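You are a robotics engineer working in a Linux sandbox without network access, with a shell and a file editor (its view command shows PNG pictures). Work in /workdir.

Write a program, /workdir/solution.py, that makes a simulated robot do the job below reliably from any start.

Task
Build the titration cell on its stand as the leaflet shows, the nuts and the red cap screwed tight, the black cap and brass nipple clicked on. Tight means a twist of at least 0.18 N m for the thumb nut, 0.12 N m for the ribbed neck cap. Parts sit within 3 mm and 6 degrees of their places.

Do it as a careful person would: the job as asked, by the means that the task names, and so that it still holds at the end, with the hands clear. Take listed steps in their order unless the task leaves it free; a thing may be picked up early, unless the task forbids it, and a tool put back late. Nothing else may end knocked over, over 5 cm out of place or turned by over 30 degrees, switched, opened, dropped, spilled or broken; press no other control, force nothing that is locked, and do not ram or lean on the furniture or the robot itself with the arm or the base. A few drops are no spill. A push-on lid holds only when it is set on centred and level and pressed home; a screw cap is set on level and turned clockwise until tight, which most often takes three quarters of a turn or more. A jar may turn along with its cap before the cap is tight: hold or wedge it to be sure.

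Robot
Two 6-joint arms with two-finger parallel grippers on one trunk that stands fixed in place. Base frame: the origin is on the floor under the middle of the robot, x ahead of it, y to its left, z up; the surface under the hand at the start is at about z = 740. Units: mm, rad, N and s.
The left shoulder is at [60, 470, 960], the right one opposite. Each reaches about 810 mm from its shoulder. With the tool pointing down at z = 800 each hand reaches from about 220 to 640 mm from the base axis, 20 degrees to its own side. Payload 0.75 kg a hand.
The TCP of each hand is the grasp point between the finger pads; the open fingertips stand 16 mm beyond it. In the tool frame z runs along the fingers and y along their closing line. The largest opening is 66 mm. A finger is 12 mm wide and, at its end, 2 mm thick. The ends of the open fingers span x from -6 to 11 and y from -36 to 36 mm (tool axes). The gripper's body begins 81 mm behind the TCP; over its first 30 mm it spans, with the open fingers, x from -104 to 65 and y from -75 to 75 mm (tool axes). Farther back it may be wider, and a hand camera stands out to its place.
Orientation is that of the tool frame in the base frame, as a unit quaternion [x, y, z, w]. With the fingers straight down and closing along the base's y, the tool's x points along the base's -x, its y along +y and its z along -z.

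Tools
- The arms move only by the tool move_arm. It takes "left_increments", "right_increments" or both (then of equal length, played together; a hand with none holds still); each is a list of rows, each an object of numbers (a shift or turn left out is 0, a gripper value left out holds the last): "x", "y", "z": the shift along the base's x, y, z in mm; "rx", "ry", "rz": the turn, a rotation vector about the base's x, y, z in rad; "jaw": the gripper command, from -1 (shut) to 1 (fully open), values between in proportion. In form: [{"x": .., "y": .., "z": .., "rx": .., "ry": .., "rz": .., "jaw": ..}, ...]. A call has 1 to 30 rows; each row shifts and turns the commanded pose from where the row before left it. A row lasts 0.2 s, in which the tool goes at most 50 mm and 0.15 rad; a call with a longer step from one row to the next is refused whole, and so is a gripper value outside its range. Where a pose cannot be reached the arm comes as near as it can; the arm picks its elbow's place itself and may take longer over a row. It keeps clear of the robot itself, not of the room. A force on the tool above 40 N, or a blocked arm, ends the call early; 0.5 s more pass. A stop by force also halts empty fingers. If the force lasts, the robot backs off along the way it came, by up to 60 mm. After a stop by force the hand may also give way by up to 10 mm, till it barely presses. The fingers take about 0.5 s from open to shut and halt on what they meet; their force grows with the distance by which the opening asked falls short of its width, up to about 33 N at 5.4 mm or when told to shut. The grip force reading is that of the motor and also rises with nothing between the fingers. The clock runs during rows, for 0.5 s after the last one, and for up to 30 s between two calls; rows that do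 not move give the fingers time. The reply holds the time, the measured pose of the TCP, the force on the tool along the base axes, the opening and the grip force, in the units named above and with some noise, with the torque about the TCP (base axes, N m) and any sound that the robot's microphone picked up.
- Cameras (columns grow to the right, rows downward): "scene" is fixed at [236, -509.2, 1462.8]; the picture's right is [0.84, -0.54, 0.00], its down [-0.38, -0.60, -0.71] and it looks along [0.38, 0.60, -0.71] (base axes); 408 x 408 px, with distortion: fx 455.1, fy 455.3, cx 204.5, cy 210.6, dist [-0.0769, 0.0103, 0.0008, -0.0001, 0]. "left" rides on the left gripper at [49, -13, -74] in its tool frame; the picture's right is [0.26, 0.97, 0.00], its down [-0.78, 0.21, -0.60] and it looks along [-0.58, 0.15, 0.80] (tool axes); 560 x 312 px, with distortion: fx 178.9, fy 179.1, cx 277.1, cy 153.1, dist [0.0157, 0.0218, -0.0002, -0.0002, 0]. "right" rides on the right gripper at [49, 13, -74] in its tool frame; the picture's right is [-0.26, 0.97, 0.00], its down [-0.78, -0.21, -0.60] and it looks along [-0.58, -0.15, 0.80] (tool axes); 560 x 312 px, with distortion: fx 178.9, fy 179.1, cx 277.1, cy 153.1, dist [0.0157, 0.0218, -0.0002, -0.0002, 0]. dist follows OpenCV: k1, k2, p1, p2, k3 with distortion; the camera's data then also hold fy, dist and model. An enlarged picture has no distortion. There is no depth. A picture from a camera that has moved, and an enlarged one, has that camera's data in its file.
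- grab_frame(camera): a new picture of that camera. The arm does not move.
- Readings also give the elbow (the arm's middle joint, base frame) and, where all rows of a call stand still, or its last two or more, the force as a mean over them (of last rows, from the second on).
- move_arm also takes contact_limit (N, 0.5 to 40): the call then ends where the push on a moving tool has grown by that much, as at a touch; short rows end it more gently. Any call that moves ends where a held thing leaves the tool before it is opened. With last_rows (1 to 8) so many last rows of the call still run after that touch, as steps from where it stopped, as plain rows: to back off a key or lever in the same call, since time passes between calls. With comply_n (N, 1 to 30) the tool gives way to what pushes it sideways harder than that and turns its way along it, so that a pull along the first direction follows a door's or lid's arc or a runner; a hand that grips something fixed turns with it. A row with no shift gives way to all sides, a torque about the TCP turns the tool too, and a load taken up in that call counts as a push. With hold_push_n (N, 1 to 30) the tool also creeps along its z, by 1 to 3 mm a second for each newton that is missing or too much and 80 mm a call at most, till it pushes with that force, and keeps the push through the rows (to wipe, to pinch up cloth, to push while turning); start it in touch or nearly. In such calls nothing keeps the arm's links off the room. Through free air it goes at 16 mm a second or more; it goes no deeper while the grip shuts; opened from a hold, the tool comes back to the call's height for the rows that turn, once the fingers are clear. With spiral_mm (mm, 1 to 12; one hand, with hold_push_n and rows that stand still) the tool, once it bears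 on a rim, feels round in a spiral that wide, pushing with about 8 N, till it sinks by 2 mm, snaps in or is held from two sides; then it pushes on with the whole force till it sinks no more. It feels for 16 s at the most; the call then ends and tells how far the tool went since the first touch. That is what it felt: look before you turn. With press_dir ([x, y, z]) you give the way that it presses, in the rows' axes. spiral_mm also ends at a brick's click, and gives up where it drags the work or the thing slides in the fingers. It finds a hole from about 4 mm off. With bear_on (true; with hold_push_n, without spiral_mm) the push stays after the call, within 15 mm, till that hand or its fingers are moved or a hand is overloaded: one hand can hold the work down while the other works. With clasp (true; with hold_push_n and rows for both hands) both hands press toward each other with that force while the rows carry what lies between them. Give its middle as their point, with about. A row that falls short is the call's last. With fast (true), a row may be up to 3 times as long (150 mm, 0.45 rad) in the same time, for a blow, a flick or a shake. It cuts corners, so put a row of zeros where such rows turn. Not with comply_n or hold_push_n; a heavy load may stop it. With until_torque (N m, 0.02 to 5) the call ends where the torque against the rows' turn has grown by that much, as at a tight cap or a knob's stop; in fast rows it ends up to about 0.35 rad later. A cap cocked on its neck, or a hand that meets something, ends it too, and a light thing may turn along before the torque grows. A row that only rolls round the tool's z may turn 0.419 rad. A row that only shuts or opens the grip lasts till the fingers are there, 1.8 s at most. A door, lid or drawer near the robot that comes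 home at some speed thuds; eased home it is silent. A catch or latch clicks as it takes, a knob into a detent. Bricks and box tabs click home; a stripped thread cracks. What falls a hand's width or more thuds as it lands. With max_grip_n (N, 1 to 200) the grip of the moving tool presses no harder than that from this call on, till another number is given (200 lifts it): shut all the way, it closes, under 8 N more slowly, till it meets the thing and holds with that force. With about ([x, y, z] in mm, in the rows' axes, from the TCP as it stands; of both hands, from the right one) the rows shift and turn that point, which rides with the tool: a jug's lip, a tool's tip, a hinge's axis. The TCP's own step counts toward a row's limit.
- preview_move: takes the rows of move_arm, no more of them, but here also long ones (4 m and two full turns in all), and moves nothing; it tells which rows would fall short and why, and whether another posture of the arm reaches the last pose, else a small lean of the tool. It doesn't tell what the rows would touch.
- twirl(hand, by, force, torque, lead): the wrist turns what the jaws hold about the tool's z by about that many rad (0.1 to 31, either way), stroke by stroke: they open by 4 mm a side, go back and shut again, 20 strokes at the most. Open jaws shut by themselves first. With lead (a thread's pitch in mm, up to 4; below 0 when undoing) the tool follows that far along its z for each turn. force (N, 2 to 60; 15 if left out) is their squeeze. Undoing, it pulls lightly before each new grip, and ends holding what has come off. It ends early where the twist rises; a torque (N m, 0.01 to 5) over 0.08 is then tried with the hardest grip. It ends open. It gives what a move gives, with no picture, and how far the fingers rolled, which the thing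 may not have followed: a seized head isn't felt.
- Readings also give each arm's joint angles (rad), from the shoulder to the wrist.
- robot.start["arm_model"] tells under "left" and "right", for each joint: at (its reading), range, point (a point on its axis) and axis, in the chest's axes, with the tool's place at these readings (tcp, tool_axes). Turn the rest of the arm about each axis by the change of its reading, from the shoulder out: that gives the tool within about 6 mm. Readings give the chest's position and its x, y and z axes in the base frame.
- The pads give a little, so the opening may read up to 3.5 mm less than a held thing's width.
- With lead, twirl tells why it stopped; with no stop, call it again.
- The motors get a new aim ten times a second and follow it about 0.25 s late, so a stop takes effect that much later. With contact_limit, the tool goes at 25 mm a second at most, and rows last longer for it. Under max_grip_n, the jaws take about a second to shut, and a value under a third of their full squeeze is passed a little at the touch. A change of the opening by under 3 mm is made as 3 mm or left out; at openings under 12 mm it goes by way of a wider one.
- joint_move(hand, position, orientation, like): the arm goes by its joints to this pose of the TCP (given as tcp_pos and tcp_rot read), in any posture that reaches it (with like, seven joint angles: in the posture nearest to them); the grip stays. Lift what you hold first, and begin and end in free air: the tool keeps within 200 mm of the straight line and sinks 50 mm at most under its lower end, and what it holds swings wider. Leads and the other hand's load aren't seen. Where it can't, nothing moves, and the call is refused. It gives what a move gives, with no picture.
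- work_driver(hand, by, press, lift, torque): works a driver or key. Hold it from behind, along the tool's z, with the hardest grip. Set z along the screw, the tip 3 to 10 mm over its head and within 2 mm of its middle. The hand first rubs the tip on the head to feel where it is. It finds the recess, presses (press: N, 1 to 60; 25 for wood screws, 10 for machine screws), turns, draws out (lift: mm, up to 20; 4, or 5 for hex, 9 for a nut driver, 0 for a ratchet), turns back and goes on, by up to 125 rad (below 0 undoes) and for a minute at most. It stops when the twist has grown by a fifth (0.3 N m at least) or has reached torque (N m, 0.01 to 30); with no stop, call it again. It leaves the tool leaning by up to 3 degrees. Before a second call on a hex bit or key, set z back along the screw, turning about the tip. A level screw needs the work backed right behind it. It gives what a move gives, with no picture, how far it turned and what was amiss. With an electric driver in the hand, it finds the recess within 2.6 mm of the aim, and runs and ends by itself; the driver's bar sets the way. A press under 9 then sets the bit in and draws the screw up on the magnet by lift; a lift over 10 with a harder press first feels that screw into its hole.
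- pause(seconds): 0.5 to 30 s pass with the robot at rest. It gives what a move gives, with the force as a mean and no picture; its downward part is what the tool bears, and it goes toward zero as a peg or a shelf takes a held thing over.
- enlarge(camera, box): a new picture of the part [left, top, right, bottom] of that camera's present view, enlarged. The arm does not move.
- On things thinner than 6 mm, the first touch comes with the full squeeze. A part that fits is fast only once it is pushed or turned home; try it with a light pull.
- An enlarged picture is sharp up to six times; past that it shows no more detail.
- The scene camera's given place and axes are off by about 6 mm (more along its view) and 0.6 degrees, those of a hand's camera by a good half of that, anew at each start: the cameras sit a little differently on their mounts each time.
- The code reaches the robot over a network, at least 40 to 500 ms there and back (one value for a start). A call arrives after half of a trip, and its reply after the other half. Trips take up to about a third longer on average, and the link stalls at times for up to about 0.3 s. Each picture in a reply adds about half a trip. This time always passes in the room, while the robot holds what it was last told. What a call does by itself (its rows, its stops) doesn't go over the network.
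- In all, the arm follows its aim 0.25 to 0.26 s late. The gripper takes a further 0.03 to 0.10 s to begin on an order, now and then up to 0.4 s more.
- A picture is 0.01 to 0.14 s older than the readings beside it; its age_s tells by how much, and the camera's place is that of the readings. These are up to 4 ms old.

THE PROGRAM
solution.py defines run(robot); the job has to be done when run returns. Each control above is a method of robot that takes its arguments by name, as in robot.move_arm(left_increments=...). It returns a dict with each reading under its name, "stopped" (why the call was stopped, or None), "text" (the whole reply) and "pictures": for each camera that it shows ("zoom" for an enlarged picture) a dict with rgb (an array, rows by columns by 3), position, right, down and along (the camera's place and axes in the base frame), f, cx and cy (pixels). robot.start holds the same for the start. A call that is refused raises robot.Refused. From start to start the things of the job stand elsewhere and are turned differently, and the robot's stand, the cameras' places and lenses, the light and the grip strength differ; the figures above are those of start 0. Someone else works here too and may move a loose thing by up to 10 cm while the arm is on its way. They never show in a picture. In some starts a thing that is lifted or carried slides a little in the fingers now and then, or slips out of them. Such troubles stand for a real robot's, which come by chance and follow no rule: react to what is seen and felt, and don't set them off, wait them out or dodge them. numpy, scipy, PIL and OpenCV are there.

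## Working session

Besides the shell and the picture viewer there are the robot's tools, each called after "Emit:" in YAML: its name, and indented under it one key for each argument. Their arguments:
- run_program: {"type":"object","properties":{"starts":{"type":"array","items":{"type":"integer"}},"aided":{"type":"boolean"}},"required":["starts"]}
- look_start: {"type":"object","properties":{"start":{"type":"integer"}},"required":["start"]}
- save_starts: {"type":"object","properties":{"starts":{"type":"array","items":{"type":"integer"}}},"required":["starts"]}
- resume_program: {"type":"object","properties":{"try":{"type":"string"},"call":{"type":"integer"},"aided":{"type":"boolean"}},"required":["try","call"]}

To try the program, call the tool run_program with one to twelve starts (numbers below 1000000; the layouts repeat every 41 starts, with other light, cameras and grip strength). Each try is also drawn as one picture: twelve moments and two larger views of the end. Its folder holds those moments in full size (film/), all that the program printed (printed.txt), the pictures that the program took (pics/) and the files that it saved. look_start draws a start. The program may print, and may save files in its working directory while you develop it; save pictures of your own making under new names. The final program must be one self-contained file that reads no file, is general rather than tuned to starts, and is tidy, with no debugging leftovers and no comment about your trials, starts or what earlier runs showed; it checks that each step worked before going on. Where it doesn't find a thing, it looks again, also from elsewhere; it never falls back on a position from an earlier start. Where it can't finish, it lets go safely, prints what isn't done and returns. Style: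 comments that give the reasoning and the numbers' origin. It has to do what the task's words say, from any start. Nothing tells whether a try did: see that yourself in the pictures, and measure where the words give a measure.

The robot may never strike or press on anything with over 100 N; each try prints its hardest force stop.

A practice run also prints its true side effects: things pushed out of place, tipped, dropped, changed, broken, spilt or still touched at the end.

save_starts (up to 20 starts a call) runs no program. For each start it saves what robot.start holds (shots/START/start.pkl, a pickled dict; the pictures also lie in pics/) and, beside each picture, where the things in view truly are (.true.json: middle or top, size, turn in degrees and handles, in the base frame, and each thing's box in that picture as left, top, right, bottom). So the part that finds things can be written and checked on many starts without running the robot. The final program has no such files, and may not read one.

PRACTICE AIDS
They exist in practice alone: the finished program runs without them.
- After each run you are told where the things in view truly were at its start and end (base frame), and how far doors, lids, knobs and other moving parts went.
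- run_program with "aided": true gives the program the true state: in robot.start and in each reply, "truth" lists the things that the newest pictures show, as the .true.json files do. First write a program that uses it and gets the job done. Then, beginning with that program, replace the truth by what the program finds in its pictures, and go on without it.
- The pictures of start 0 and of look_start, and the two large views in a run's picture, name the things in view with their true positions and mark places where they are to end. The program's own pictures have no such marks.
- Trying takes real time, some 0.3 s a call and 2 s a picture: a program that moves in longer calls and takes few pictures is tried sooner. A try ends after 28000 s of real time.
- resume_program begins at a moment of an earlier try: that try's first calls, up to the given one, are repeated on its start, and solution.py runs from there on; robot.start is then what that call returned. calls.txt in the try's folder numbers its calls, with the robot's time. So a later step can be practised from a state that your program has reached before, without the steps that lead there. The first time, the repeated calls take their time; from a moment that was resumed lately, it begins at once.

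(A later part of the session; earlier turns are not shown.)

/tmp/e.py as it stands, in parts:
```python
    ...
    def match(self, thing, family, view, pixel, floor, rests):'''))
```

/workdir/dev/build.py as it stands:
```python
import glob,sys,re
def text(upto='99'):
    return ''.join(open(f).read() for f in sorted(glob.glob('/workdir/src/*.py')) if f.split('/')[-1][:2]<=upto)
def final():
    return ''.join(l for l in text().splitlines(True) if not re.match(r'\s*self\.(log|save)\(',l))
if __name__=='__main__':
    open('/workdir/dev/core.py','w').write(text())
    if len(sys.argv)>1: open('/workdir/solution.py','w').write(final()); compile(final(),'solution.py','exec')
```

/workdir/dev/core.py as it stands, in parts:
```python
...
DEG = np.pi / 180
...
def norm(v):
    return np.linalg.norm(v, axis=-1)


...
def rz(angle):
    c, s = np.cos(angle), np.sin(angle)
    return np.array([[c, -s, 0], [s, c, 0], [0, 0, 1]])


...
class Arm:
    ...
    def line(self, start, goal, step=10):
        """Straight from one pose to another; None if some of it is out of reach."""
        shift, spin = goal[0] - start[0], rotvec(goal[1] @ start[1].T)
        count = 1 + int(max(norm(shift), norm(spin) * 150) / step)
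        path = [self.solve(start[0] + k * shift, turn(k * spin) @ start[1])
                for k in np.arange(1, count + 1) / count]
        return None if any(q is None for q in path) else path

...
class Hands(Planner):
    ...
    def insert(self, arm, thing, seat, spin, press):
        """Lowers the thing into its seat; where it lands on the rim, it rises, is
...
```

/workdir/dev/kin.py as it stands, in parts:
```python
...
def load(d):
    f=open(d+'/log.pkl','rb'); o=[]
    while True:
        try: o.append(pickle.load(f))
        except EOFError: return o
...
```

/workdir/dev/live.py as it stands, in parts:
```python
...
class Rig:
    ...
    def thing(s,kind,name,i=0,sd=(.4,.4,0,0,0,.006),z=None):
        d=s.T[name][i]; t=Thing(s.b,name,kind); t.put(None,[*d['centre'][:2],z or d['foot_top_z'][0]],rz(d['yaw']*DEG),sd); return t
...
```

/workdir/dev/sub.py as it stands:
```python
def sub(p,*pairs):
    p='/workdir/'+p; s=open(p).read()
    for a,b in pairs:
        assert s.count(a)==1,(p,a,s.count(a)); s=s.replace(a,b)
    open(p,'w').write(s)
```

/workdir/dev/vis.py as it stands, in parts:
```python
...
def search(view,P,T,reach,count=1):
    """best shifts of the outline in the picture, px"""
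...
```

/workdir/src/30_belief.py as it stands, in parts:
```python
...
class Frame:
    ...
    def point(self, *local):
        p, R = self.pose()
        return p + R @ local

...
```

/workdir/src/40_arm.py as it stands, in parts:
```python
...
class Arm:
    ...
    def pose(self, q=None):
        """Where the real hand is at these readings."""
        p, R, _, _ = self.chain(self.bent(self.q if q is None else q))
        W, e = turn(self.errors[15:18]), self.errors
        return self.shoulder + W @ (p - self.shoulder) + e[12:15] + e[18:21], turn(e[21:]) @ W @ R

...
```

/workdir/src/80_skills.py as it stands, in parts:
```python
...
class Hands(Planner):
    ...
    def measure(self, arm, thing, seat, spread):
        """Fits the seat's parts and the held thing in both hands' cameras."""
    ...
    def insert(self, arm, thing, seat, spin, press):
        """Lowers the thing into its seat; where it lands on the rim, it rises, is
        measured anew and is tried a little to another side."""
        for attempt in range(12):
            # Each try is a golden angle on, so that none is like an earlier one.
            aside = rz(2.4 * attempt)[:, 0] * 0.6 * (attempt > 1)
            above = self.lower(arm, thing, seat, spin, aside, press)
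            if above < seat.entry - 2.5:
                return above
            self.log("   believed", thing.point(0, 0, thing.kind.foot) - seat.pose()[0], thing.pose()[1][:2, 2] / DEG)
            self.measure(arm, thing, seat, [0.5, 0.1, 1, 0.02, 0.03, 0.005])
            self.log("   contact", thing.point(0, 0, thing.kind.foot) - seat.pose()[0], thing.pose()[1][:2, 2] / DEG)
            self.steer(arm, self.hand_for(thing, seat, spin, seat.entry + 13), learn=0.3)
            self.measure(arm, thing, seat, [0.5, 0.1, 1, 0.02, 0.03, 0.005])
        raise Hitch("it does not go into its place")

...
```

```bash
cd /workdir; cat src/10_geometry.py src/20_parts.py
```

```text
import collections
import contextlib
import itertools

import cv2
import numpy as np
from scipy.spatial import ConvexHull
from scipy.spatial.transform import Rotation

EX, EY, EZ = np.eye(3)
DEG = np.pi / 180


class Trouble(Exception):
    """The job cannot go on; the text says why."""


class Hitch(Trouble):
    """Something went otherwise than planned, which calls for a new look and a new try."""


# ----------------------------------------------------------------------------
# Geometry. Lengths are in mm and angles in rad; a pose is a pair (p, R).
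# ----------------------------------------------------------------------------

def norm(v):
    return np.linalg.norm(v, axis=-1)


def unit(v):
    v = np.asarray(v, float)
    return v / np.maximum(norm(v), 1e-12)[..., None]


def wrap(angle):
    return (angle + np.pi) % (2 * np.pi) - np.pi


def turn(w):
    """The rotation matrix of a rotation vector."""
    return cv2.Rodrigues(np.asarray(w, float))[0]


def rotvec(R):
    return Rotation.from_matrix(R).as_rotvec()


def ry(angle):
    c, s = np.cos(angle), np.sin(angle)
    return np.array([[c, 0, s], [0, 1, 0], [-s, 0, c]])


def rz(angle):
    c, s = np.cos(angle), np.sin(angle)
    return np.array([[c, -s, 0], [s, c, 0], [0, 0, 1]])


def bearing(v):
    return np.arctan2(v[1], v[0])


def swing(a, b):
    """The shortest rotation that takes the direction a to the direction b."""
    axis = np.cross(a, b)
    return turn(unit(axis) * np.arctan2(norm(axis), np.dot(a, b)))


def lean(R):
    """The angle between a frame's z and its parent's."""
    return np.arccos(np.clip(R[2, 2], -1, 1))


def tool(azimuth, tilt, roll=0.0):
    """A hand pointing down, its fingers then swung out by tilt toward azimuth."""
    return rz(azimuth) @ ry(np.pi - tilt) @ rz(roll)


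def twist_map(p, R, about):
    """Takes a small shift and turn of the point p, in the axes R, to the
    shift of the point `about` and the turn, in the base's axes."""
    return np.block([[R, np.cross(R.T, about - p).T], [np.zeros((3, 3)), R]])


class Lathe:
    """A solid of revolution about z: a closed profile of (radius, height),
    running outward along the bottom, up the outside and back over the top.

    glass: hides nothing.  plain: corners that leave no line in a picture.
    lines: further circles that do.  drawn=False: only blocks views and moves.
    """

    def __init__(self, profile, at=(0, 0, 0), glass=False, plain=(), lines=(), drawn=True):
        self.profile, self.at = np.array(profile, float), np.array(at, float)
        self.glass, self.plain, self.lines, self.drawn = glass, plain, lines, drawn
        self.sides = np.roll(self.profile, -1, 0) - self.profile
        self.radius = self.profile[:, 0].max()
        self.corners = self.at + list(itertools.product(
            (-self.radius, self.radius), (-self.radius, self.radius),
            (self.profile[:, 1].min(), self.profile[:, 1].max())))

    def edges(self, eye, step):
        """Points, tangents and outward normals of its circles and its outline."""
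        def ring(r, z, normal, a):
            c, s = np.cos(a), np.sin(a)
            return (np.stack([r * c, r * s, z + 0 * a], 1), np.stack([-s, c, 0 * a], 1),
                    np.stack([normal[0] * c, normal[0] * s, normal[1] + 0 * a], 1))

        def around(r):
            count = max(12, int(2 * np.pi * r / step))
            return (np.arange(count) + 0.5) * 2 * np.pi / count

        eye = eye - self.at
        normals = unit(self.sides[:, ::-1] * [1, -1])
        found = [ring(r, z, (0.7, 0.7), around(r)) for r, z in self.lines]
        for i, ((r, z), side, normal) in enumerate(zip(self.profile, self.sides, normals)):
            if r > 0 and i not in self.plain:
                found.append(ring(r, z, unit(normal + normals[i - 1]), around(r)))
            # The outline of a cone is the two lines where a ray just grazes it.
            if side[1] > 0.5 * step:
                cos = (r - normal[1] * (eye[2] - z) / normal[0]) / max(norm(eye[:2]), 1e-6)
                count = max(1, int(norm(side) / step))
                k = (np.arange(count) + 0.5) / count
                for sign in (1, -1) if abs(cos) < 1 else ():
                    a = np.full(count, bearing(eye) + sign * np.arccos(cos))
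                    P, _, N = ring(r + k * side[0], z + k * side[1], normal, a)
                    found.append((P, ring(0, 0, unit(side), a)[2], N))
        P, T, N = (np.vstack(a) for a in zip(*found))
        return P + self.at, T, N

    def hides(self, eye, P):
        """Which of the sight lines from the eye to the points it cuts."""
        hidden = np.zeros(len(P), bool)
        o, d = eye - self.at, P - eye
        dd, od, oo = (d[:, :2] ** 2).sum(1) + 1e-9, d[:, :2] @ o[:2], o[:2] @ o[:2]
        near = np.flatnonzero(oo - od * od / dd < self.radius ** 2)
        if self.glass or not len(near):
            return hidden
        dd, od, dz = dd[near], od[near], d[near, 2] + 1e-9
        for (r0, z0), (r1, z1) in zip(self.profile, self.profile + self.sides):
            if abs(z1 - z0) < 1e-6:
                t = (z0 - o[2]) / dz
                rr = oo + 2 * t * od + t * t * dd
                hidden[near] |= (t > 0) & (t < 1) & ((rr - r0 * r0) * (rr - r1 * r1) < 0)
            elif r0 + r1 > 0:
                k = (r1 - r0) / (z1 - z0)
                m = r0 + k * (o[2] - z0)
                a, b = dd - (k * dz) ** 2 + 1e-12, od - m * k * dz
                square = b * b - a * (oo - m * m)
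                for sign in (1, -1):
                    t = (sign * np.sqrt(np.maximum(square, 0)) - b) / a
                    z = o[2] + t * dz
                    hidden[near] |= (square > 0) & (t > 0) & (t < 1) & ((z - z0) * (z - z1) < 0)
        return hidden

    def distance(self, P):
        """From the points to its surface; below zero inside."""
        d = (np.c_[norm((P - self.at)[:, :2]), P[:, 2] - self.at[2]])[:, None] - self.profile
        t = np.clip((d * self.sides).sum(2) / ((self.sides ** 2).sum(1) + 1e-9), 0, 1)
        level = d[..., 1] / (self.sides[:, 1] + 1e-9)
        crossed = (level >= 0) & (level < 1) & (d[..., 0] < level * self.sides[:, 0])
        return norm(d - t[..., None] * self.sides).min(1) * np.where(crossed.sum(1) % 2, -1, 1)


class Hull:
    """The convex solid spanned by some corners. It blocks views and moves."""
    drawn = False

    def __init__(self, corners):
        self.corners = np.array(corners, float)
        self.mesh = ConvexHull(self.corners)
        self.planes = np.unique(self.mesh.equations.round(6), axis=0)

    def hides(self, eye, P):
        rate = (P - eye) @ self.planes[:, :3].T + 1e-9
        t = -(self.planes[:, :3] @ eye + self.planes[:, 3]) / rate
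        enter = np.where(rate < 0, t, 0).max(1)
        return np.maximum(enter, 0) < np.where(rate > 0, t, 1).min(1).clip(max=1)

    def distance(self, P):
        return (P @ self.planes[:, :3].T + self.planes[:, 3]).max(1)


class Block(Hull):
    """A box between two corners. Rounded edges show only as its outline."""

    def __init__(self, low, high, drawn=True, rounding=0.0):
        self.middle, self.half = np.add(high, low) / 2, np.subtract(high, low) / 2
        self.drawn, self.rounding = drawn, rounding
        signs = np.array(list(itertools.product((1, -1), repeat=3)))
        super().__init__(np.vstack([self.middle + signs * (self.half - rounding * (1 - axis))
                                    for axis in np.eye(3)[:3 if rounding else 1]]))

    def edges(self, eye, step):
        found, axes, inner = [(np.zeros((0, 3)),) * 3], np.eye(3), self.half - self.rounding
        for a, s1, s2 in itertools.product(range(3), (1, -1), (1, -1)):
            count = max(1, int(2 * inner[a] / step))
            k = (2 * np.arange(count)[:, None] + 1) / count - 1
            side = s1 * axes[a - 1] + s2 * axes[a - 2]
            at, normal = self.middle + side * inner, 0.7 * side
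            if self.rounding:
                normal = unit(np.cross(axes[a], at - eye))
                normal *= np.sign(normal @ side)
            if (normal * side >= 0).all():
                found.append((at + self.rounding * normal + k * axes[a] * inner, axes[a] + 0 * k, normal + 0 * k))
        return tuple(np.vstack(a) for a in zip(*found))

    def distance(self, P):
        out = abs(P - self.middle) - self.half
        return norm(np.maximum(out, 0)) + np.minimum(out.max(1), 0)


def skin(solid, step):
    """Points about `step` apart on a solid's surface."""
    found = []
    if isinstance(solid, Lathe):
        for corner, side in zip(solid.profile, solid.sides):
            for r, z in np.linspace(corner, corner + side, 2 + int(norm(side) / step))[1:]:
                a = np.linspace(0, 2 * np.pi, 1 + int(2 * np.pi * r / step), endpoint=False)
                found.append(solid.at + np.c_[r * np.cos(a), r * np.sin(a), z + 0 * a])
        return np.vstack(found)
    for triangle in solid.corners[solid.mesh.simplices]:
        n = 1 + int(2 * norm(triangle - triangle[[1, 2, 0]]).max() / step)
        found.append(np.array([(i, j, n - i - j) for i in range(n + 1) for j in range(n + 1 - i)]) / n @ triangle)
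    P = np.vstack(found)
    return np.vstack([solid.corners, P[np.unique((P // step).astype(int), axis=0, return_index=True)[1]]])


# ----------------------------------------------------------------------------
# The parts. Their sizes were measured by fitting outlines to enlarged pictures.
# A part's origin lies on its axis, in the face that bears it when it is fitted.
# ----------------------------------------------------------------------------

TABLE = 740.0


class Grip:
    """Where the fingers take a thing.

    band: the heights between which they may hold it.  width: its thickness there.
    at: the upright line that they close on.  wall: or the radius of a wall round
    that line.
    """

    def __init__(self, band, width, at=(0, 0), wall=0.0):
        self.band, self.width, self.at, self.wall = band, width, at, wall

    def places(self, R):
        """For a hand turned so in the thing's axes, where it has the middle of its
        pads (x = 3.5) on the line and their lowest corner at the foot of the band.
        The tips go well past the line; short of it they squeeze a round thing out."""
        low, high = self.band
        middle, past, cos, sin = (low + min(high, low + 16)) / 2, 8, -R[2, 2], norm(R[:2, 2])
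        if cos > 0.5:
            past = max((middle - low - 5 * sin) / cos, 4.5)
            middle = low + 5 * sin + past * cos
        return [[*self.at, middle] - R @ [3.5, y, 16 - past] for y in {self.wall, -self.wall}]


class Kind:
    """What is alike in all things of one sort.

    colour: what catches the eye on it, if anything does.  patch: the middle and
    radius of that, if it is not the whole.  keyed: its turn about z matters.
    bold: how strong its edges are against those of most things.
    """

    def __init__(self, solids, grip=None, colour=None, patch=None, keyed=False, bold=1.0):
        self.solids, self.grip, self.colour, self.keyed, self.bold = solids, grip, colour, keyed, bold
        self.skin = np.vstack([skin(s, 3 + np.ptp(s.corners[:, 0]) / 30) for s in solids])
        self.foot, self.top = self.skin[:, 2].min(), self.skin[:, 2].max()
        self.radius = norm(self.skin[:, :2]).max()
        self.patch = np.array(patch or (0, 0, (self.foot + self.top) / 2, self.radius))

    def rests(self):
        """The turns in which it can lie on a level top: upright, on its side, upside
        down. On an end it stays only if it may lean by 11 degrees without toppling."""
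        if self.keyed:
            return [np.eye(3)]
        outline = np.c_[norm(self.skin[:, :2]), self.skin[:, 2] - self.skin[:, 2].mean()].round(2)
        hull, faces = ConvexHull(np.vstack([outline, outline * [-1, 1]])), []
        for ends, (out, up, offset) in zip(hull.points[hull.simplices], hull.equations):
            along = ends @ [up, -out]
            faces.append((min(-along.min(), along.max()) / -offset, np.arctan2(out, -up)))
        side = max(face for face in faces if 1 < face[1] < 2.1)[1]
        ends = [abs(angle) for margin, angle in faces if margin > 0.2 and abs(np.sin(angle)) < 0.01]
        return [ry(angle) for angle in sorted([side, *ends])]


def tube(bore, outside, low, high, **options):
    return Lathe([(bore, low), (outside, low), (outside, high), (bore, high)], **options)


def rod(*outline, **options):
    """A solid through these (radius, height) corners, from the bottom up."""
    return Lathe([(0, outline[0][1]), *outline, (0, outline[-1][1])], **options)


def mark(radius, height, x, y):
    """A circle that shows on a face."""
    return Lathe([(0, height - 0.1), (radius, height), (0, height)], (x, y, 0), glass=True)


# Colours as View.tints measures them against the bench top.
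BLACK, BLUE, BRASS = (0.05, -0.03, -0.42), (-0.39, 0.54, -0.3), (0.27, -0.72, -0.18)
GREEN, ORANGE, RED = (-0.65, -0.45, -0.33), (0.63, -1.0, -0.12), (1.05, 0.0, -0.25)
PALE_BLUE, YELLOW = (-0.19, 0.28, -0.16), (0.24, -1.22, -0.17)

PORTS = {"green": (-16.5, -16.5), "yellow": (16.5, 16.5), "blue": (-16.5, 16.5)}
NECK = (16.5, -16.5)
POSTS = ((-55, 0), (55, 0))

STAND = Kind([Block((-74.9, -64.8, 0), (74.9, 64.8, 40), rounding=3.8),
              Lathe([(26.53, 40), (33.8, 40), (33.8, 52), (28.45, 52), (26.53, 50)])]
             + [rod((3.95, 40), (3.95, 144.7), (2.8, 147), at=(*at, 0)) for at in POSTS],
             Grip((43, 52), 7.3, wall=30.15), BLACK, (0, 0, 47, 40), keyed=True)
TRAY = Kind([Block((-105.4, -52.4, 0), (110, 47.9, 10))], None, PALE_BLUE, (0, 0, 10, 70), keyed=True)
RACK = Kind([Block((-105, -20, 78), (105, 20, 89.7)), Block((-105, -35, 0), (105, 35, 7)),
             Block((-105, -20, 7), (-97, 20, 78)), Block((97, -20, 7), (105, 20, 78))],
            None, YELLOW, (75, 0, 102, 12), keyed=True)      # its patch is the indicator in it
LEAFLET = Kind([Block((0, -211, 0), (3, 211, 303))], keyed=True)

HEAD = Kind([Block((-37, -37, 0), (37, 37, 14)), Block((37, -17, 0), (71, 17, 14)),
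             Block((-71, -17, 0), (-37, 17, 14)), tube(5.3, 7.5, 14, 28, at=(*NECK, 0), plain=(0,))]
            + [mark(4.6, 14, *at) for at in POSTS]
            + [mark(r, 14, *at) for at in PORTS.values() for r in (8.63, 14.45)],
            Grip((16.5, 28), 15.5, at=NECK), YELLOW, (*PORTS["yellow"], 14, 18), keyed=True)
CUP = Kind([Lathe([(0, 0), (25, 0), (25, 16), (33, 28), (33, 74.6), (31, 74.6), (31, 29), (23, 17), (23, 3), (0, 3)],
                  glass=True, plain=(2, 3, 5, 6, 7, 8), lines=[(33, z) for z in (34.5, 46.5, 58.5)])],
           Grip((62, 74.6), 3.5, wall=32), bold=0.85)
GASKET = Kind([Lathe([(35.2, -6), (37.4, -6), (37.4, 3.9), (30.2, 3.9), (30.2, 0), (35.2, 0)])],
              Grip((0.8, 3.9), 7.2, wall=33.8), ORANGE, (0, 0, 0, 45))
SPACER = Kind([Lathe([(4.4, 0), (8.92, 0), (8.92, 79.3), (6.2, 79.3), (4.4, 77)])], Grip((52, 75), 17.8),
              patch=(0, 0, 40, 24))
STIR_BAR = Kind([rod((2.2, 0), (3.85, 1.3), (4.45, 4), (4.45, 21), (3.85, 23.7), (2.2, 25), plain=(3, 4))],
                Grip((8, 17), 8.9), patch=(0, 0, 12.5, 9))
NUT = Kind([Lathe([(4.3, 0), (8.3, 0), (8.3, 4.9), (13.8, 4.9), (13.8, 15.7), (4.3, 15.7)])],
           Grip((3.5, 15.7), 27.6), BLACK)
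SEPTUM = Kind([rod((4.8, -9.6), (4.8, 0), (7.55, 0), (7.55, 5.1))], Grip((0, 5.1), 15.1), bold=0.92)
RED_CAP = Kind([Lathe([(8.3, 0), (12.43, 0), (12.43, 19.9), (4.4, 19.9), (4.4, 17), (8.3, 17)])],
               Grip((6, 19.9), 24.8), RED)
SLEEVE = Kind([Lathe([(5.55, -12.5), (8.2, -12.5), (8.2, 0), (10.44, 0), (10.44, 8.5), (7.3, 8.5), (5.55, 6.5)])],
              Grip((1.5, 8.5), 20.9))
GAS_INLET = Kind([rod((8.86, 0), (8.86, 19.7), (3.96, 19.7), (3.96, 27), (3, 28)),
                  rod((2.5, -74), (2.5, -25), (4.8, -20), (4.8, 0))], Grip((6, 19.7), 17.7), GREEN, (0, 0, 10, 11))
INDICATOR = Kind([rod((8.9, 0), (8.9, 23.8), (3.96, 23.8), (3.96, 31), (3, 32)),
                  rod((3, -72), (4.8, -70), (4.8, 0), glass=True)], Grip((8, 23.8), 17.8), YELLOW, (0, 0, 12, 11))
GENERATOR = Kind([Lathe([(0, 0), (9.41, 0), (9.41, 27), (6.22, 27), (5.04, 25.8), (5.04, 14), (0, 14)],
                        lines=[(9.41, 13.5)]),
                  rod((3, -74), (4.8, -72), (4.8, 0), glass=True)], Grip((10, 27), 18.8), BLUE, (0, 0, 13, 11))
NIPPLE = Kind([Lathe([(4.2, 0), (7.48, 0), (7.48, 12.7), (2.9, 12.7), (2.9, 20), (2.2, 25.1), (0, 25.1), (0, 9),
                      (4.2, 9)], plain=(4,), lines=[(7.48, 8.6)])], Grip((3, 12.7), 15), BRASS)
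BLACK_CAP = Kind([Lathe([(4.2, 0), (7.97, 0), (7.97, 14.9), (6, 17), (0, 17), (0, 9), (4.2, 9)],
                        lines=[(7.97, 9.2)])], Grip((3.5, 14.9), 15.9), BLACK)
BEAD_TUBE = Kind([rod((4.6, -11), (4.6, 0), (9, 0), (10.5, 2.8), (10.5, 33), (8, 37.2), plain=(4, 5)),
                  tube(5.5, 8, 37.2, 47.3, glass=True)], Grip((14, 32), 21), patch=(0, 0, 18, 18))
STOPPER = Kind([rod((4.8, -10), (4.8, 0), (7.87, 0), (7.87, 11.2))], Grip((2, 11.2), 15.7))

# The tray's pockets, 55 mm apart and 6 deep, and the rack's holes, 50 mm apart.
POCKETS = {"first sleeve": (SLEEVE, -82.5, -27.5), "second sleeve": (SLEEVE, -27.5, -27.5),
           "third sleeve": (SLEEVE, 27.5, -27.5), "septum": (SEPTUM, 82.5, -27.5),
           "first spacer": (SPACER, -82.5, 27.5), "second spacer": (SPACER, -27.5, 27.5),
           "stir bar": (STIR_BAR, 27.5, 27.5), "stopper": (STOPPER, 82.5, 27.5)}
HOLES = {"gas inlet": (GAS_INLET, -75), "generator": (GENERATOR, -25),
         "bead tube": (BEAD_TUBE, 25), "indicator": (INDICATOR, 75)}
# In the order of the search: what has been found is not taken for something smaller.
LOOSE = {"head": HEAD, "gasket": GASKET, "red cap": RED_CAP, "first nut": NUT, "second nut": NUT,
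         "black cap": BLACK_CAP, "nipple": NIPPLE, "cup": CUP}

# The gripper in the tool's axes, carved from pictures of it. A finger's y
# counts from its inner face.
FINGER = Hull([(x, y, z) for z, xs, ys in (
    (16, (-1.5, 8.5), (0, 2)), (0, (-8, 12.5), (0, 8.5)), (-30, (-21, 22), (2, 22)),
    (-48, (-28, 30), (4, 25.5)), (-70, (-21, 22), (5, 27))) for x in xs for y in ys])
PALM = [Hull([(i * x, j * y, z) for x, y in ((22, 75), (38, 30)) for i in (1, -1) for j in (1, -1)
              for z in (-70, -106)]),
        Block((-38, -32, -200), (38, 32, -106), drawn=False),
        Block((-104, -30, -150), (-38, 30, -92), drawn=False),
        Block((40, -24, -92), (63, 24, -68), drawn=False)]
FINGER_SKIN = np.vstack([(P := skin(FINGER, 2.5))[P[:, 2] > -5], (P := skin(FINGER, 6))[P[:, 2] <= -5]])
PALM_SKIN = np.vstack([skin(solid, 9) for solid in PALM])
LINK = rod((45, -45), (45, 345), drawn=False)
```

```bash
cd /workdir; cat > dev/land2.py <<'EOF'
import sys,glob,re,numpy as np,cv2
sys.path.insert(0,'/workdir/dev')
import kin
from scipy.spatial.transform import Rotation as Rot
ENT={'sleeve':12.5,'septum':9.6}
pts={}
for d in sorted(glob.glob('/workdir/runs/%s*'%sys.argv[1])):
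    try: L={n:r for n,_,_,r,_ in kin.load(d)}
    except Exception: continue
    name=None
    for l in open(d+'/log.txt'):
        m=re.search(r'plan (\w+ sleeve|septum).*?(left|right)',l)
        if m: side=m[2]
        m=re.search(r'SAVED (\w+)_over',l)
        if m:
            name=m[1] if m[1].split('_')[-1] in ENT else None; att=0; rec=[]; continue
        if not name: continue
        m=re.search(r'^(\d+) +lower (\S+) (\S+) \[(.*?)\]',l)
        if m: rec.append((float(m[3]),np.array(m[4].split(),float),int(m[1])))
        elif rec and re.match(r'\d+\.\d+ ',l):
            e=ENT[name.split('_')[-1]]; ok=rec[-1][0]<e-2.5
            near=[r for r in rec if r[0]<e+.7]
            if near and att<2 and near[0][2] in L:
                z=Rot.from_quat(L[near[0][2]][side+'_tcp_rot']).as_matrix()[:,2]; u=z[:2]/np.linalg.norm(z[:2]); v=np.array([-u[1],u[0]])
                tilt=np.degrees(np.arccos(-z[2]))
                pts.setdefault((name.split('_')[-1],side),[]).append((near[0][1][:2]@u,near[0][1][:2]@v,ok,att,tilt))
            att+=1; rec=[]
            if ok: name=None
ims=[]
for k,v in sorted(pts.items()):
    im=np.full((400,400,3),255,np.uint8); S=70
    for r in (1,2): cv2.circle(im,(200,200),r*S,(200,200,200),1)
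    cv2.line(im,(200,0),(200,400),(200,200,200))
    for x,y,ok,att,t in v: cv2.circle(im,(int(200+x*S),int(200-y*S)),4,(0,160,0) if ok else (0,0,255),-1 if att==0 else 1)
    cv2.putText(im,'%s %s %d/%d tilt %.0f'%(*k,sum(p[2] for p in v),len(v),np.mean([p[4] for p in v])),(3,14),0,.5,(0,0,0),1); ims.append(im)
cv2.imwrite('/tmp/m.png',np.hstack(ims))
EOF
python3 dev/land2.py '04[0-7]'
```

```text
(no output)
```

View /tmp/m.png

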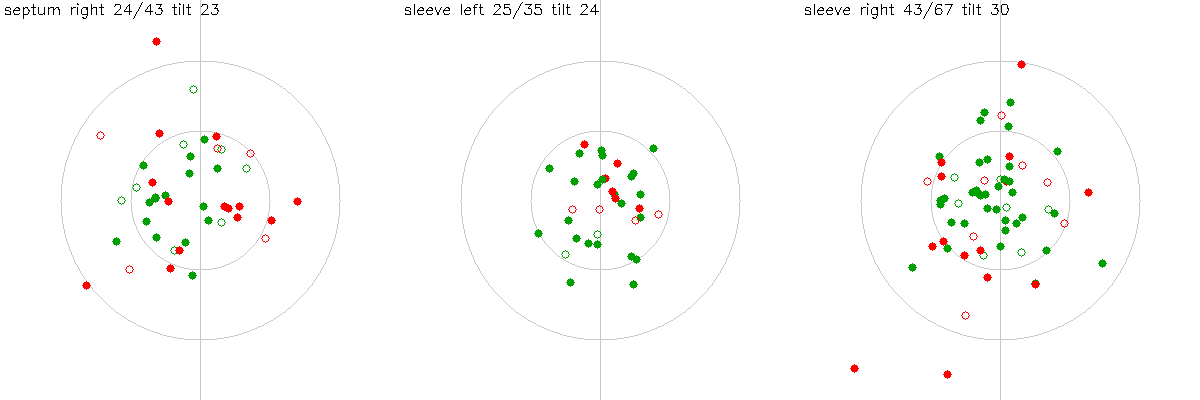

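```bash
cd /workdir; cat > /tmp/e.py <<'EOF'
import sys; sys.path.insert(0,'/workdir/dev')
from sub import sub
sub('src/80_skills.py',
("""        for attempt in range(12):
            # Each try is a golden angle on, so that none is like an earlier one.
            aside = rz(2.4 * attempt)[:, 0] * 0.6 * (attempt > 1)
""","""        for attempt in range(14):
            # The tries go round by the golden angle, so that none is like an earlier one. Every
            # other one starts nearer to the hand, as a tilted hand yields outward when it touches.
            aside = 0.7 * (attempt > 1) * rz(2.4 * attempt)[:, 0] - attempt % 2 * arm.pose()[1][:, 2] * [2, 2, 0]
"""),
("""            self.log("   believed", thing.point(0, 0, thing.kind.foot) - seat.pose()[0], thing.pose()[1][:2, 2] / DEG)
            self.measure(arm, thing, seat, [0.5, 0.1, 1, 0.02, 0.03, 0.005])
            self.log("   contact", thing.point(0, 0, thing.kind.foot) - seat.pose()[0], thing.pose()[1][:2, 2] / DEG)
""",""))
EOF
python3 /tmp/e.py; python3 dev/build.py x; wc -l solution.py; cat src/30_belief.py src/40_arm.py
```

```text
2120 solution.py


# ----------------------------------------------------------------------------
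# What is known, and how well. One Kalman filter holds the errors of the arms'
# readings, of the cameras' mounts and of the place of every thing, so that
# each picture both finds things and calibrates the robot.
# ----------------------------------------------------------------------------

class Belief:
    def __init__(self):
        self.cov = np.zeros((0, 0))
        self.owners = []

    def enlist(self, owner, spread):
        first = len(self.cov)
        owner.belief, owner.states = self, slice(first, first + len(spread))
        self.cov = np.pad(self.cov, (0, len(spread)))
        self.owners.append(owner)
        self.reset(owner.states, spread)

    def reset(self, states, spread):
        self.fade(states, 0.0, spread)

    def fade(self, states, keep, spread):
        """Keeps a share of what is known of these states; the rest is new chance."""
        self.cov[states] *= keep
        self.cov[:, states] *= keep
        self.cov[states, states] += (1 - keep ** 2) * np.diag(np.square(spread))

    def update(self, A, prior, found, information):
        """The quantities A x, whose covariance was `prior`, came out as
        `found` in a fit that added this much information."""
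        gain = np.linalg.solve(prior, A @ self.cov).T
        after = np.linalg.inv(np.linalg.inv(prior) + information)
        change = gain @ found
        self.cov -= gain @ (prior - after) @ gain.T
        self.cov = (self.cov + self.cov.T) / 2
        for owner in self.owners:
            owner.absorb(change[owner.states])


class Frame:
    """A pose in a parent's axes; its six states are a shift and a turn."""

    def __init__(self, belief, parent, p, R, spread):
        self.parent, self.p, self.R = parent, np.array(p, float), np.array(R, float)
        belief.enlist(self, spread)

    def base(self):
        return self.parent.pose() if self.parent else (np.zeros(3), np.eye(3))

    def pose(self):
        p, R = self.base()
        return p + R @ self.p, R @ self.R

    def point(self, *local):
        p, R = self.pose()
        return p + R @ local

    def jacobian(self, about):
        """How the states shift the point `about` of this frame, and turn it."""
        J = self.parent.jacobian(about) if self.parent else np.zeros((6, len(self.belief.cov)))
        p, R = self.base()
        J[:, self.states] += twist_map(p + R @ self.p, R, about)
        return J

    def absorb(self, change):
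        self.p, self.R = self.p + change[:3], turn(change[3:]) @ self.R

    def put(self, parent, p, R, spread):
        self.parent, self.p, self.R = parent, np.array(p, float), np.array(R, float)
        self.belief.reset(self.states, spread)

    def hand_to(self, parent, spread):
        """Stays where it is, but goes with another parent from now on."""
        (p, R), (p0, R0) = self.pose(), parent.pose()
        self.put(parent, (p - p0) @ R0, R0.T @ R, spread)

    def loosen(self, spread):
        self.belief.cov[self.states, self.states] += np.diag(np.square(spread))

    def supports(self):
        """Itself, what it rests on, and so on down to the bench."""
        return [self] + (self.parent.supports() if self.parent else [])

    def rides_on(self, other):
        return self is other or (self.parent is not None and self.parent.rides_on(other))


class Body:
    """Solids at a pose."""

    def __init__(self, solids, p, R):
        self.solids, self.p, self.R = solids, p, R
        self.corners = np.vstack([s.corners for s in solids]) @ R.T + p
        low, high = self.corners.min(0), self.corners.max(0)
        self.middle, self.size = (low + high) / 2, norm(high - low) / 2

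    def moved(self, twist, about):
        W = turn(twist[3:])
        return Body(self.solids, about + W @ (self.p - about) + twist[:3], W @ self.R)

    def local(self, P):
        return (P - self.p) @ self.R

    def edges(self, eye, step):
        found = [s.edges(self.local(eye), step) for s in self.solids if s.drawn]
        P, T, N = (np.vstack(a) @ self.R.T for a in zip(*found))
        return P + self.p, T, N

    def hides(self, eye, P):
        hidden = np.zeros(len(P), bool)
        near = np.flatnonzero(norm(np.cross(unit(P - eye), self.middle - eye)) < self.size)
        for solid in self.solids if len(near) else ():
            hidden[near] |= solid.hides(self.local(eye), self.local(P[near]))
        return hidden

    def clearance(self, P, far):
        """The least distance to the points, or `far` if that is less."""
        Q = self.local(P[norm(P - self.middle) < self.size + far])
        for solid in self.solids if len(Q) else ():
            near = ((Q > solid.corners.min(0) - far) & (Q < solid.corners.max(0) + far)).all(1)
            if near.any():
                far = min(far, solid.distance(Q[near]).min())
        return far


class Thing(Frame):
    """A thing of the job. Its home is the pocket or hole that it comes from, if any."""

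    def __init__(self, belief, name, kind, home):
        super().__init__(belief, None, np.zeros(3), np.eye(3), np.zeros(6))
        self.name, self.kind, self.home = name, kind, home

    def body(self):
        return Body(self.kind.solids, *self.pose())


# ----------------------------------------------------------------------------
# The arms.
# ----------------------------------------------------------------------------

# Link lengths and the upper arm's crook, as they follow from the joints'
# points in robot.start["arm_model"].
UPPER_ARM, FOREARM, HAND, CROOK = 305.85, 300.0, 199.8, 0.19597
OPENING = 66.0

# How far the real hand may be from the readings. The task's "2 to 6 degrees"
# are mostly fixed offsets of the joints; then come bending under the arm's
# weight (rad per N m) and the shoulder's place and lean.
ARM_SPREAD = [0.035] * 6 + [0, 3e-4, 5e-4, 5e-3, 5e-3, 0] + [2, 2, 2, 0.004, 0.004, 0]
# What that model leaves over; it is new after about 100 mm of travel.
SLACK_SPREAD = [0.25] * 3 + [0.0015] * 3

# A joint stops short of its aim: it sags (rad per N m of weight), and its
# friction holds it back against the way it moves (rad, and rad per N m).
# These are first guesses; Arm.lag learns the rest from the readings.
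SAG = np.array([0, -2.4, -1.3, -15, 0, 0]) / 1000
DRAG = np.array([2.6, 7.0, 7.5, 2.0, 3.0, 3.0]) / 1000
LOAD_DRAG = np.array([0, 1.2, 0, 0, 0, 0]) / 1000
# The joints' stiffness (N m per rad), from their lag while the hand presses.
STIFFNESS = np.array([180, 250, 550, 25, 40, 19])


class Arm:
    """Steers the real hand, not the command, and is the frame of that hand."""
    parent = None
    rides_on = Frame.rides_on
    point = Frame.point

    def __init__(self, robot, belief, side):
        self.robot, self.side, self.sign = robot, side, 1 if side == "right" else -1
        model = robot.start["arm_model"][side]
        self.shoulder = np.add(model["point"][1], robot.start["chest position"])
        self.limits = np.delete(model["range"], 2, 0)      # the third joint is a dummy
        # Near a straight wrist its two rolls race each other, and the hand strays
        # from its readings by degrees. The wrist is therefore kept bent one way.
        self.limits[4, 0] = 0.31
        self.q = np.delete(model["at"], 2)
        self.gap, self.force = robot.start[side + "_finger_gap"], np.zeros(3)
        self.errors = np.zeros(len(ARM_SPREAD) + len(SLACK_SPREAD))
        belief.enlist(self, ARM_SPREAD + SLACK_SPREAD)
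        self.way, self.lag = np.ones(6), np.zeros((2, 6))
        self.aim = self.command = self.other = None
        self.held = 0.0      # the opening with which it holds a thing
        self.shut = self.snapped = False

    # --- kinematics ---

    def chain(self, q):
        """The hand's pose, and each joint's axis and a point on it."""
        swung = rz(self.sign * q[0])
        elbow = self.shoulder + swung @ ry(q[1] + CROOK)[:, 2] * UPPER_ARM
        fore = swung @ ry(q[1] + q[2])
        wrist = elbow + fore[:, 2] * FOREARM
        rolled = fore @ rz(self.sign * q[3])
        R = rolled @ ry(q[4]) @ rz(self.sign * q[5])
        axes = np.array([self.sign * EZ, swung[:, 1], swung[:, 1],
                         self.sign * fore[:, 2], rolled[:, 1], self.sign * R[:, 2]])
        pivots = np.array([self.shoulder, self.shoulder, elbow, wrist, wrist, wrist])
        return wrist + R[:, 2] * HAND, R, axes, pivots

    def rates(self, q):
        p, _, axes, pivots = self.chain(q)
        return np.vstack([np.cross(axes, p - pivots).T, axes.T])

    def weight(self, q):
        """Torque of the arm's weight at each joint (N m), from rough masses (kg)."""
        _, R, axes, pivots = self.chain(q)
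        shoulder, elbow, wrist = pivots[1:4]
        places = np.array([(shoulder + elbow) / 2, (elbow + wrist) / 2, wrist, wrist + 80 * R[:, 2]])
        masses = np.array([1.2, 1.0, 0.4, 0.9]) * (np.arange(6)[:, None] <= [1, 2, 3, 5])
        moments = masses @ places - masses.sum(1)[:, None] * pivots
        return -9.81e-3 * (moments[:, 1] * axes[:, 0] - moments[:, 0] * axes[:, 1])

    def bent(self, q):
        return q + self.errors[:6] + self.errors[6:12] * self.weight(q)

    def pose(self, q=None):
        """Where the real hand is at these readings."""
        p, R, _, _ = self.chain(self.bent(self.q if q is None else q))
        W, e = turn(self.errors[15:18]), self.errors
        return self.shoulder + W @ (p - self.shoulder) + e[12:15] + e[18:21], turn(e[21:]) @ W @ R

    def solve(self, p, R):
        """The readings at which the real hand has this pose; None if out of reach."""
        W, e = turn(self.errors[15:18]), self.errors
        R = W.T @ turn(-e[21:]) @ R
        wrist = (p - e[12:15] - e[18:21] - self.shoulder) @ W - R[:, 2] * HAND
        cos = (wrist @ wrist - UPPER_ARM ** 2 - FOREARM ** 2) / (2 * UPPER_ARM * FOREARM)
        # Nearly straight, the elbow answers a mm with a degree; folded up, the
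        # hand comes too near the upper arm and the trunk.
        if not -0.75 < cos < 0.985:
            return None
        bend = np.arccos(cos)
        rise = (np.arctan2(norm(wrist[:2]), wrist[2])
                - np.arctan2(FOREARM * np.sin(bend), UPPER_ARM + FOREARM * cos))
        M = (rz(bearing(wrist)) @ ry(rise + bend)).T @ R
        q = np.array([self.sign * bearing(wrist), rise - CROOK, bend + CROOK,
                      self.sign * bearing(M[:, 2]), lean(M), self.sign * np.arctan2(M[2, 1], -M[2, 0])])
        q = q - (self.bent(q) - q)
        return q if ((q > self.limits[:, 0] + 0.03) & (q < self.limits[:, 1] - 0.03)).all() else None

    def strain(self, q):
        """How awkward a posture is, counted like mm of clearance: a nearly straight elbow
        or wrist, a forearm rolled over, and most of all a joint with no way left to go."""
        if q is None:
            return np.inf
        bend, spare = q[2] - CROOK, np.minimum(q - self.limits[:, 0], self.limits[:, 1] - q).min()
        return (12 * max(0, 0.65 - bend) + 10 * max(0, 0.55 - q[4]) + 0.5 * abs(q[3])
                + 80 * max(0, 0.35 - bend, 0.13 - spare))

    def jacobian(self, about):
        J = np.zeros((6, len(self.belief.cov)))
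        p = self.pose()[0]
        at_hand = twist_map(p, np.eye(3), about)
        joints = at_hand @ self.rates(self.bent(self.q))
        J[:, self.states] = np.hstack([joints, joints * self.weight(self.q),
                                       twist_map(self.shoulder, np.eye(3), about), at_hand])
        return J

    def absorb(self, change):
        self.errors += change

    def bodies(self, q=None):
        """Its two fingers, its palm and its two links."""
        q = self.q if q is None else q
        (p, R), joints = self.pose(q), self.chain(self.bent(q))[3][1:4]
        return ([Body([FINGER], p + s * R[:, 1] * self.gap / 2, R * [1, s, 1]) for s in (1, -1)] + [Body(PALM, p, R)]
                + [Body([LINK], a, swing(EZ, unit(b - a))) for a, b in zip(joints, joints[1:])])

    def sharpened(self, q, p, R=None):
        """Joint readings come in whole mrad; a pose read with them is finer."""
        p0, R0, _, _ = self.chain(q)
        J = self.rates(q)
        A, b = [np.eye(6) / 4e-4, J[:3] / 0.08], [np.zeros(6), (p - p0) / 0.08]
        if R is not None:
            A, b = [np.eye(6) / 4e-3, J[:3] / 0.05, J[3:] / 2e-4], [b[0], (p - p0) / 0.05, rotvec(R @ R0.T) / 2e-4]
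        return q + np.linalg.lstsq(np.vstack(A), np.concatenate(b), rcond=None)[0]

    def note(self, reply):
        q = self.sharpened(np.delete(reply[self.side + "_joint angles"], 2), reply[self.side + "_tcp_pos"])
        keep = np.exp(-norm(self.rates(q) @ (q - self.q) * [1, 1, 1, 200, 200, 200]) / 100)
        self.belief.fade(slice(self.states.stop - 6, self.states.stop), keep, SLACK_SPREAD)
        self.errors[18:] *= keep
        self.q, self.gap = q, reply[self.side + "_finger_gap"]
        self.force = np.array(reply.get(self.side + "_mean force", reply[self.side + "_ft_force"]))

    # --- motion ---

    def call(self, name, **arguments):
        try:
            reply = getattr(self.robot, name)(**arguments)
        except self.robot.Refused as refusal:
            raise Hitch("the robot refused a move: %s" % refusal)
        self.note(reply)
        self.other.note(reply)
        self.snapped |= "snap" in reply["text"]
        return reply

    def lead(self, q, push=np.zeros(3)):
        """By how much the aim has to be ahead for the joints to come to q and push so.
        A goal beyond what the hand touches would not do for a push: the shoulder
        stays behind, the wrist goes on, and the push is askew."""
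        weight = self.weight(q)
        return (SAG * weight + self.way * (DRAG + LOAD_DRAG * abs(weight))
                + (self.lag[0] * (1 - self.way) + self.lag[1] * (1 + self.way)) / 2
                + push @ self.rates(q)[:3] / 1000 / STIFFNESS)

    def relax(self):
        """Aims at where the hand would stay without friction, so that it neither
        presses on what it holds nor creeps when it is shaken."""
        self.way = np.zeros(6)
        self.send(self.rows([self.q + self.lead(self.q)]))

    def anchor(self):
        """Rows only add to the command, which no reading gives. A joint move to where
        the hand is makes the command known; where that fails, the reading is near it.
        An elbow that has snapped through is bent back on the way."""
        self.aim = self.q + self.lead(self.q) + max(CROOK + 0.15 - self.q[2], 0) * np.array([0, -0.5, 1, 0, -0.5, 0])
        p, R, _, _ = self.chain(self.aim)
        try:
            failed = self.call("joint_move", hand=self.side, position=p.tolist(), like=np.insert(self.aim, 2, 0).tolist(),
                               orientation=Rotation.from_matrix(R).as_quat().tolist())["stopped"]
        except Hitch:
            failed = True
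        self.aim = self.q if failed else self.aim
        self.command = self.chain(self.aim)[:2]

    def rows(self, aims, most=0.13):
        """Rows through these joint aims, split to stay under 50 mm and `most` rad."""
        rows = []
        for aim in aims:
            steps = np.array([self.rates(q) @ (aim - self.aim) for q in (self.aim, (self.aim + aim) / 2, aim)])
            count = 1 + int(max(norm(steps[:, :3]).max() / 42, norm(steps[:, 3:]).max() / most))
            for q in np.linspace(self.aim, aim, count + 1)[1:]:
                (p, R, _, _), (p0, R0) = self.chain(q), self.command
                # Rounded as the robot rounds them, or the command would drift.
                shift, spin = (p - p0).round(1), (rotvec(R @ R0.T) / DEG).round(2) * DEG
                self.command = p0 + shift, turn(spin) @ R0
                rows.append(dict(zip(("x", "y", "z", "rx", "ry", "rz"), np.r_[shift, spin].tolist())))
            self.aim = aim
        return rows

    def send(self, rows, **options):
        for first in range(0, len(rows), 30):
            reply = self.call("move_arm", **{self.side + "_increments": rows[first:first + 30]}, **options)
            reply["stopped"] = reply["stopped"] or "out of reach" in reply["text"]
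            if reply["stopped"]:
                self.anchor()
                break
        if self.gap < min(0.5 * self.held, 2.5):
            self.held = 0.0
            raise Hitch("it slipped out of the %s hand" % self.side)
        return reply

    def follow(self, path, learn=0.6, jaw=None, push=np.zeros(3)):
        """Through these readings, one to a row, with friction allowed for."""
        aims, last = [], self.q
        for q in path:
            self.way = np.where(abs(q - last) > 5e-4, np.sign(q - last), self.way)
            aims.append(q + self.lead(q, push))
            last = q
        rows = self.rows(aims)
        if jaw is not None and not self.held:
            rows[0]["jaw"], self.shut = float(2 * jaw / OPENING - 1), False
        if self.send(rows)["stopped"]:
            raise Hitch("the %s arm was stopped on its way" % self.side)
        # Each aim also has some chance error, so only a share of a miss is learnt.
        miss = learn * np.clip(path[-1] - self.q, -0.02, 0.02)
        self.lag = np.clip(self.lag + miss * (0.75 + np.outer([-0.25, 0.25], self.way)), -0.05, 0.05)

    def bear(self, q, force):
        """Pushes straight down from q."""
        return self.send(self.rows([q + self.lead(q, -force * EZ)]))

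    def roll(self, to, step, **options):
        """Turns the last joint alone, `step` rad to a row; the others rest on their friction."""
        return self.send(self.rows([np.r_[self.aim[:5], self.sign * to]], step), **options)

    def joint_path(self, start, goal, step=30):
        """Evenly in the joints, about `step` mm to a row."""
        change = goal - start
        span = max(norm(self.rates((start + goal) / 2)[:3] @ change), abs(change).max() * 250)
        return list(np.linspace(start, goal, 2 + int(span / step))[1:])

    def line(self, start, goal, step=10):
        """Straight from one pose to another; None if some of it is out of reach."""
        shift, spin = goal[0] - start[0], rotvec(goal[1] @ start[1].T)
        count = 1 + int(max(norm(shift), norm(spin) * 150) / step)
        path = [self.solve(start[0] + k * shift, turn(k * spin) @ start[1])
                for k in np.arange(1, count + 1) / count]
        return None if any(q is None for q in path) else path

    def eased(self, path):
        """The same path with its last step drawn out, so that nothing overshoots."""
        before = path[-2] if len(path) > 1 else self.q
        return path[:-1] + [before + k * (path[-1] - before) for k in (0.6, 0.9, 1)]

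    def jaw(self, opening):
        self.held, self.shut = 0.0, not opening
        self.send([{"jaw": float(2 * opening / OPENING - 1)}, {}])

    def let_go(self):
        if self.shut:
            self.jaw(min(self.gap + 10, OPENING))
```

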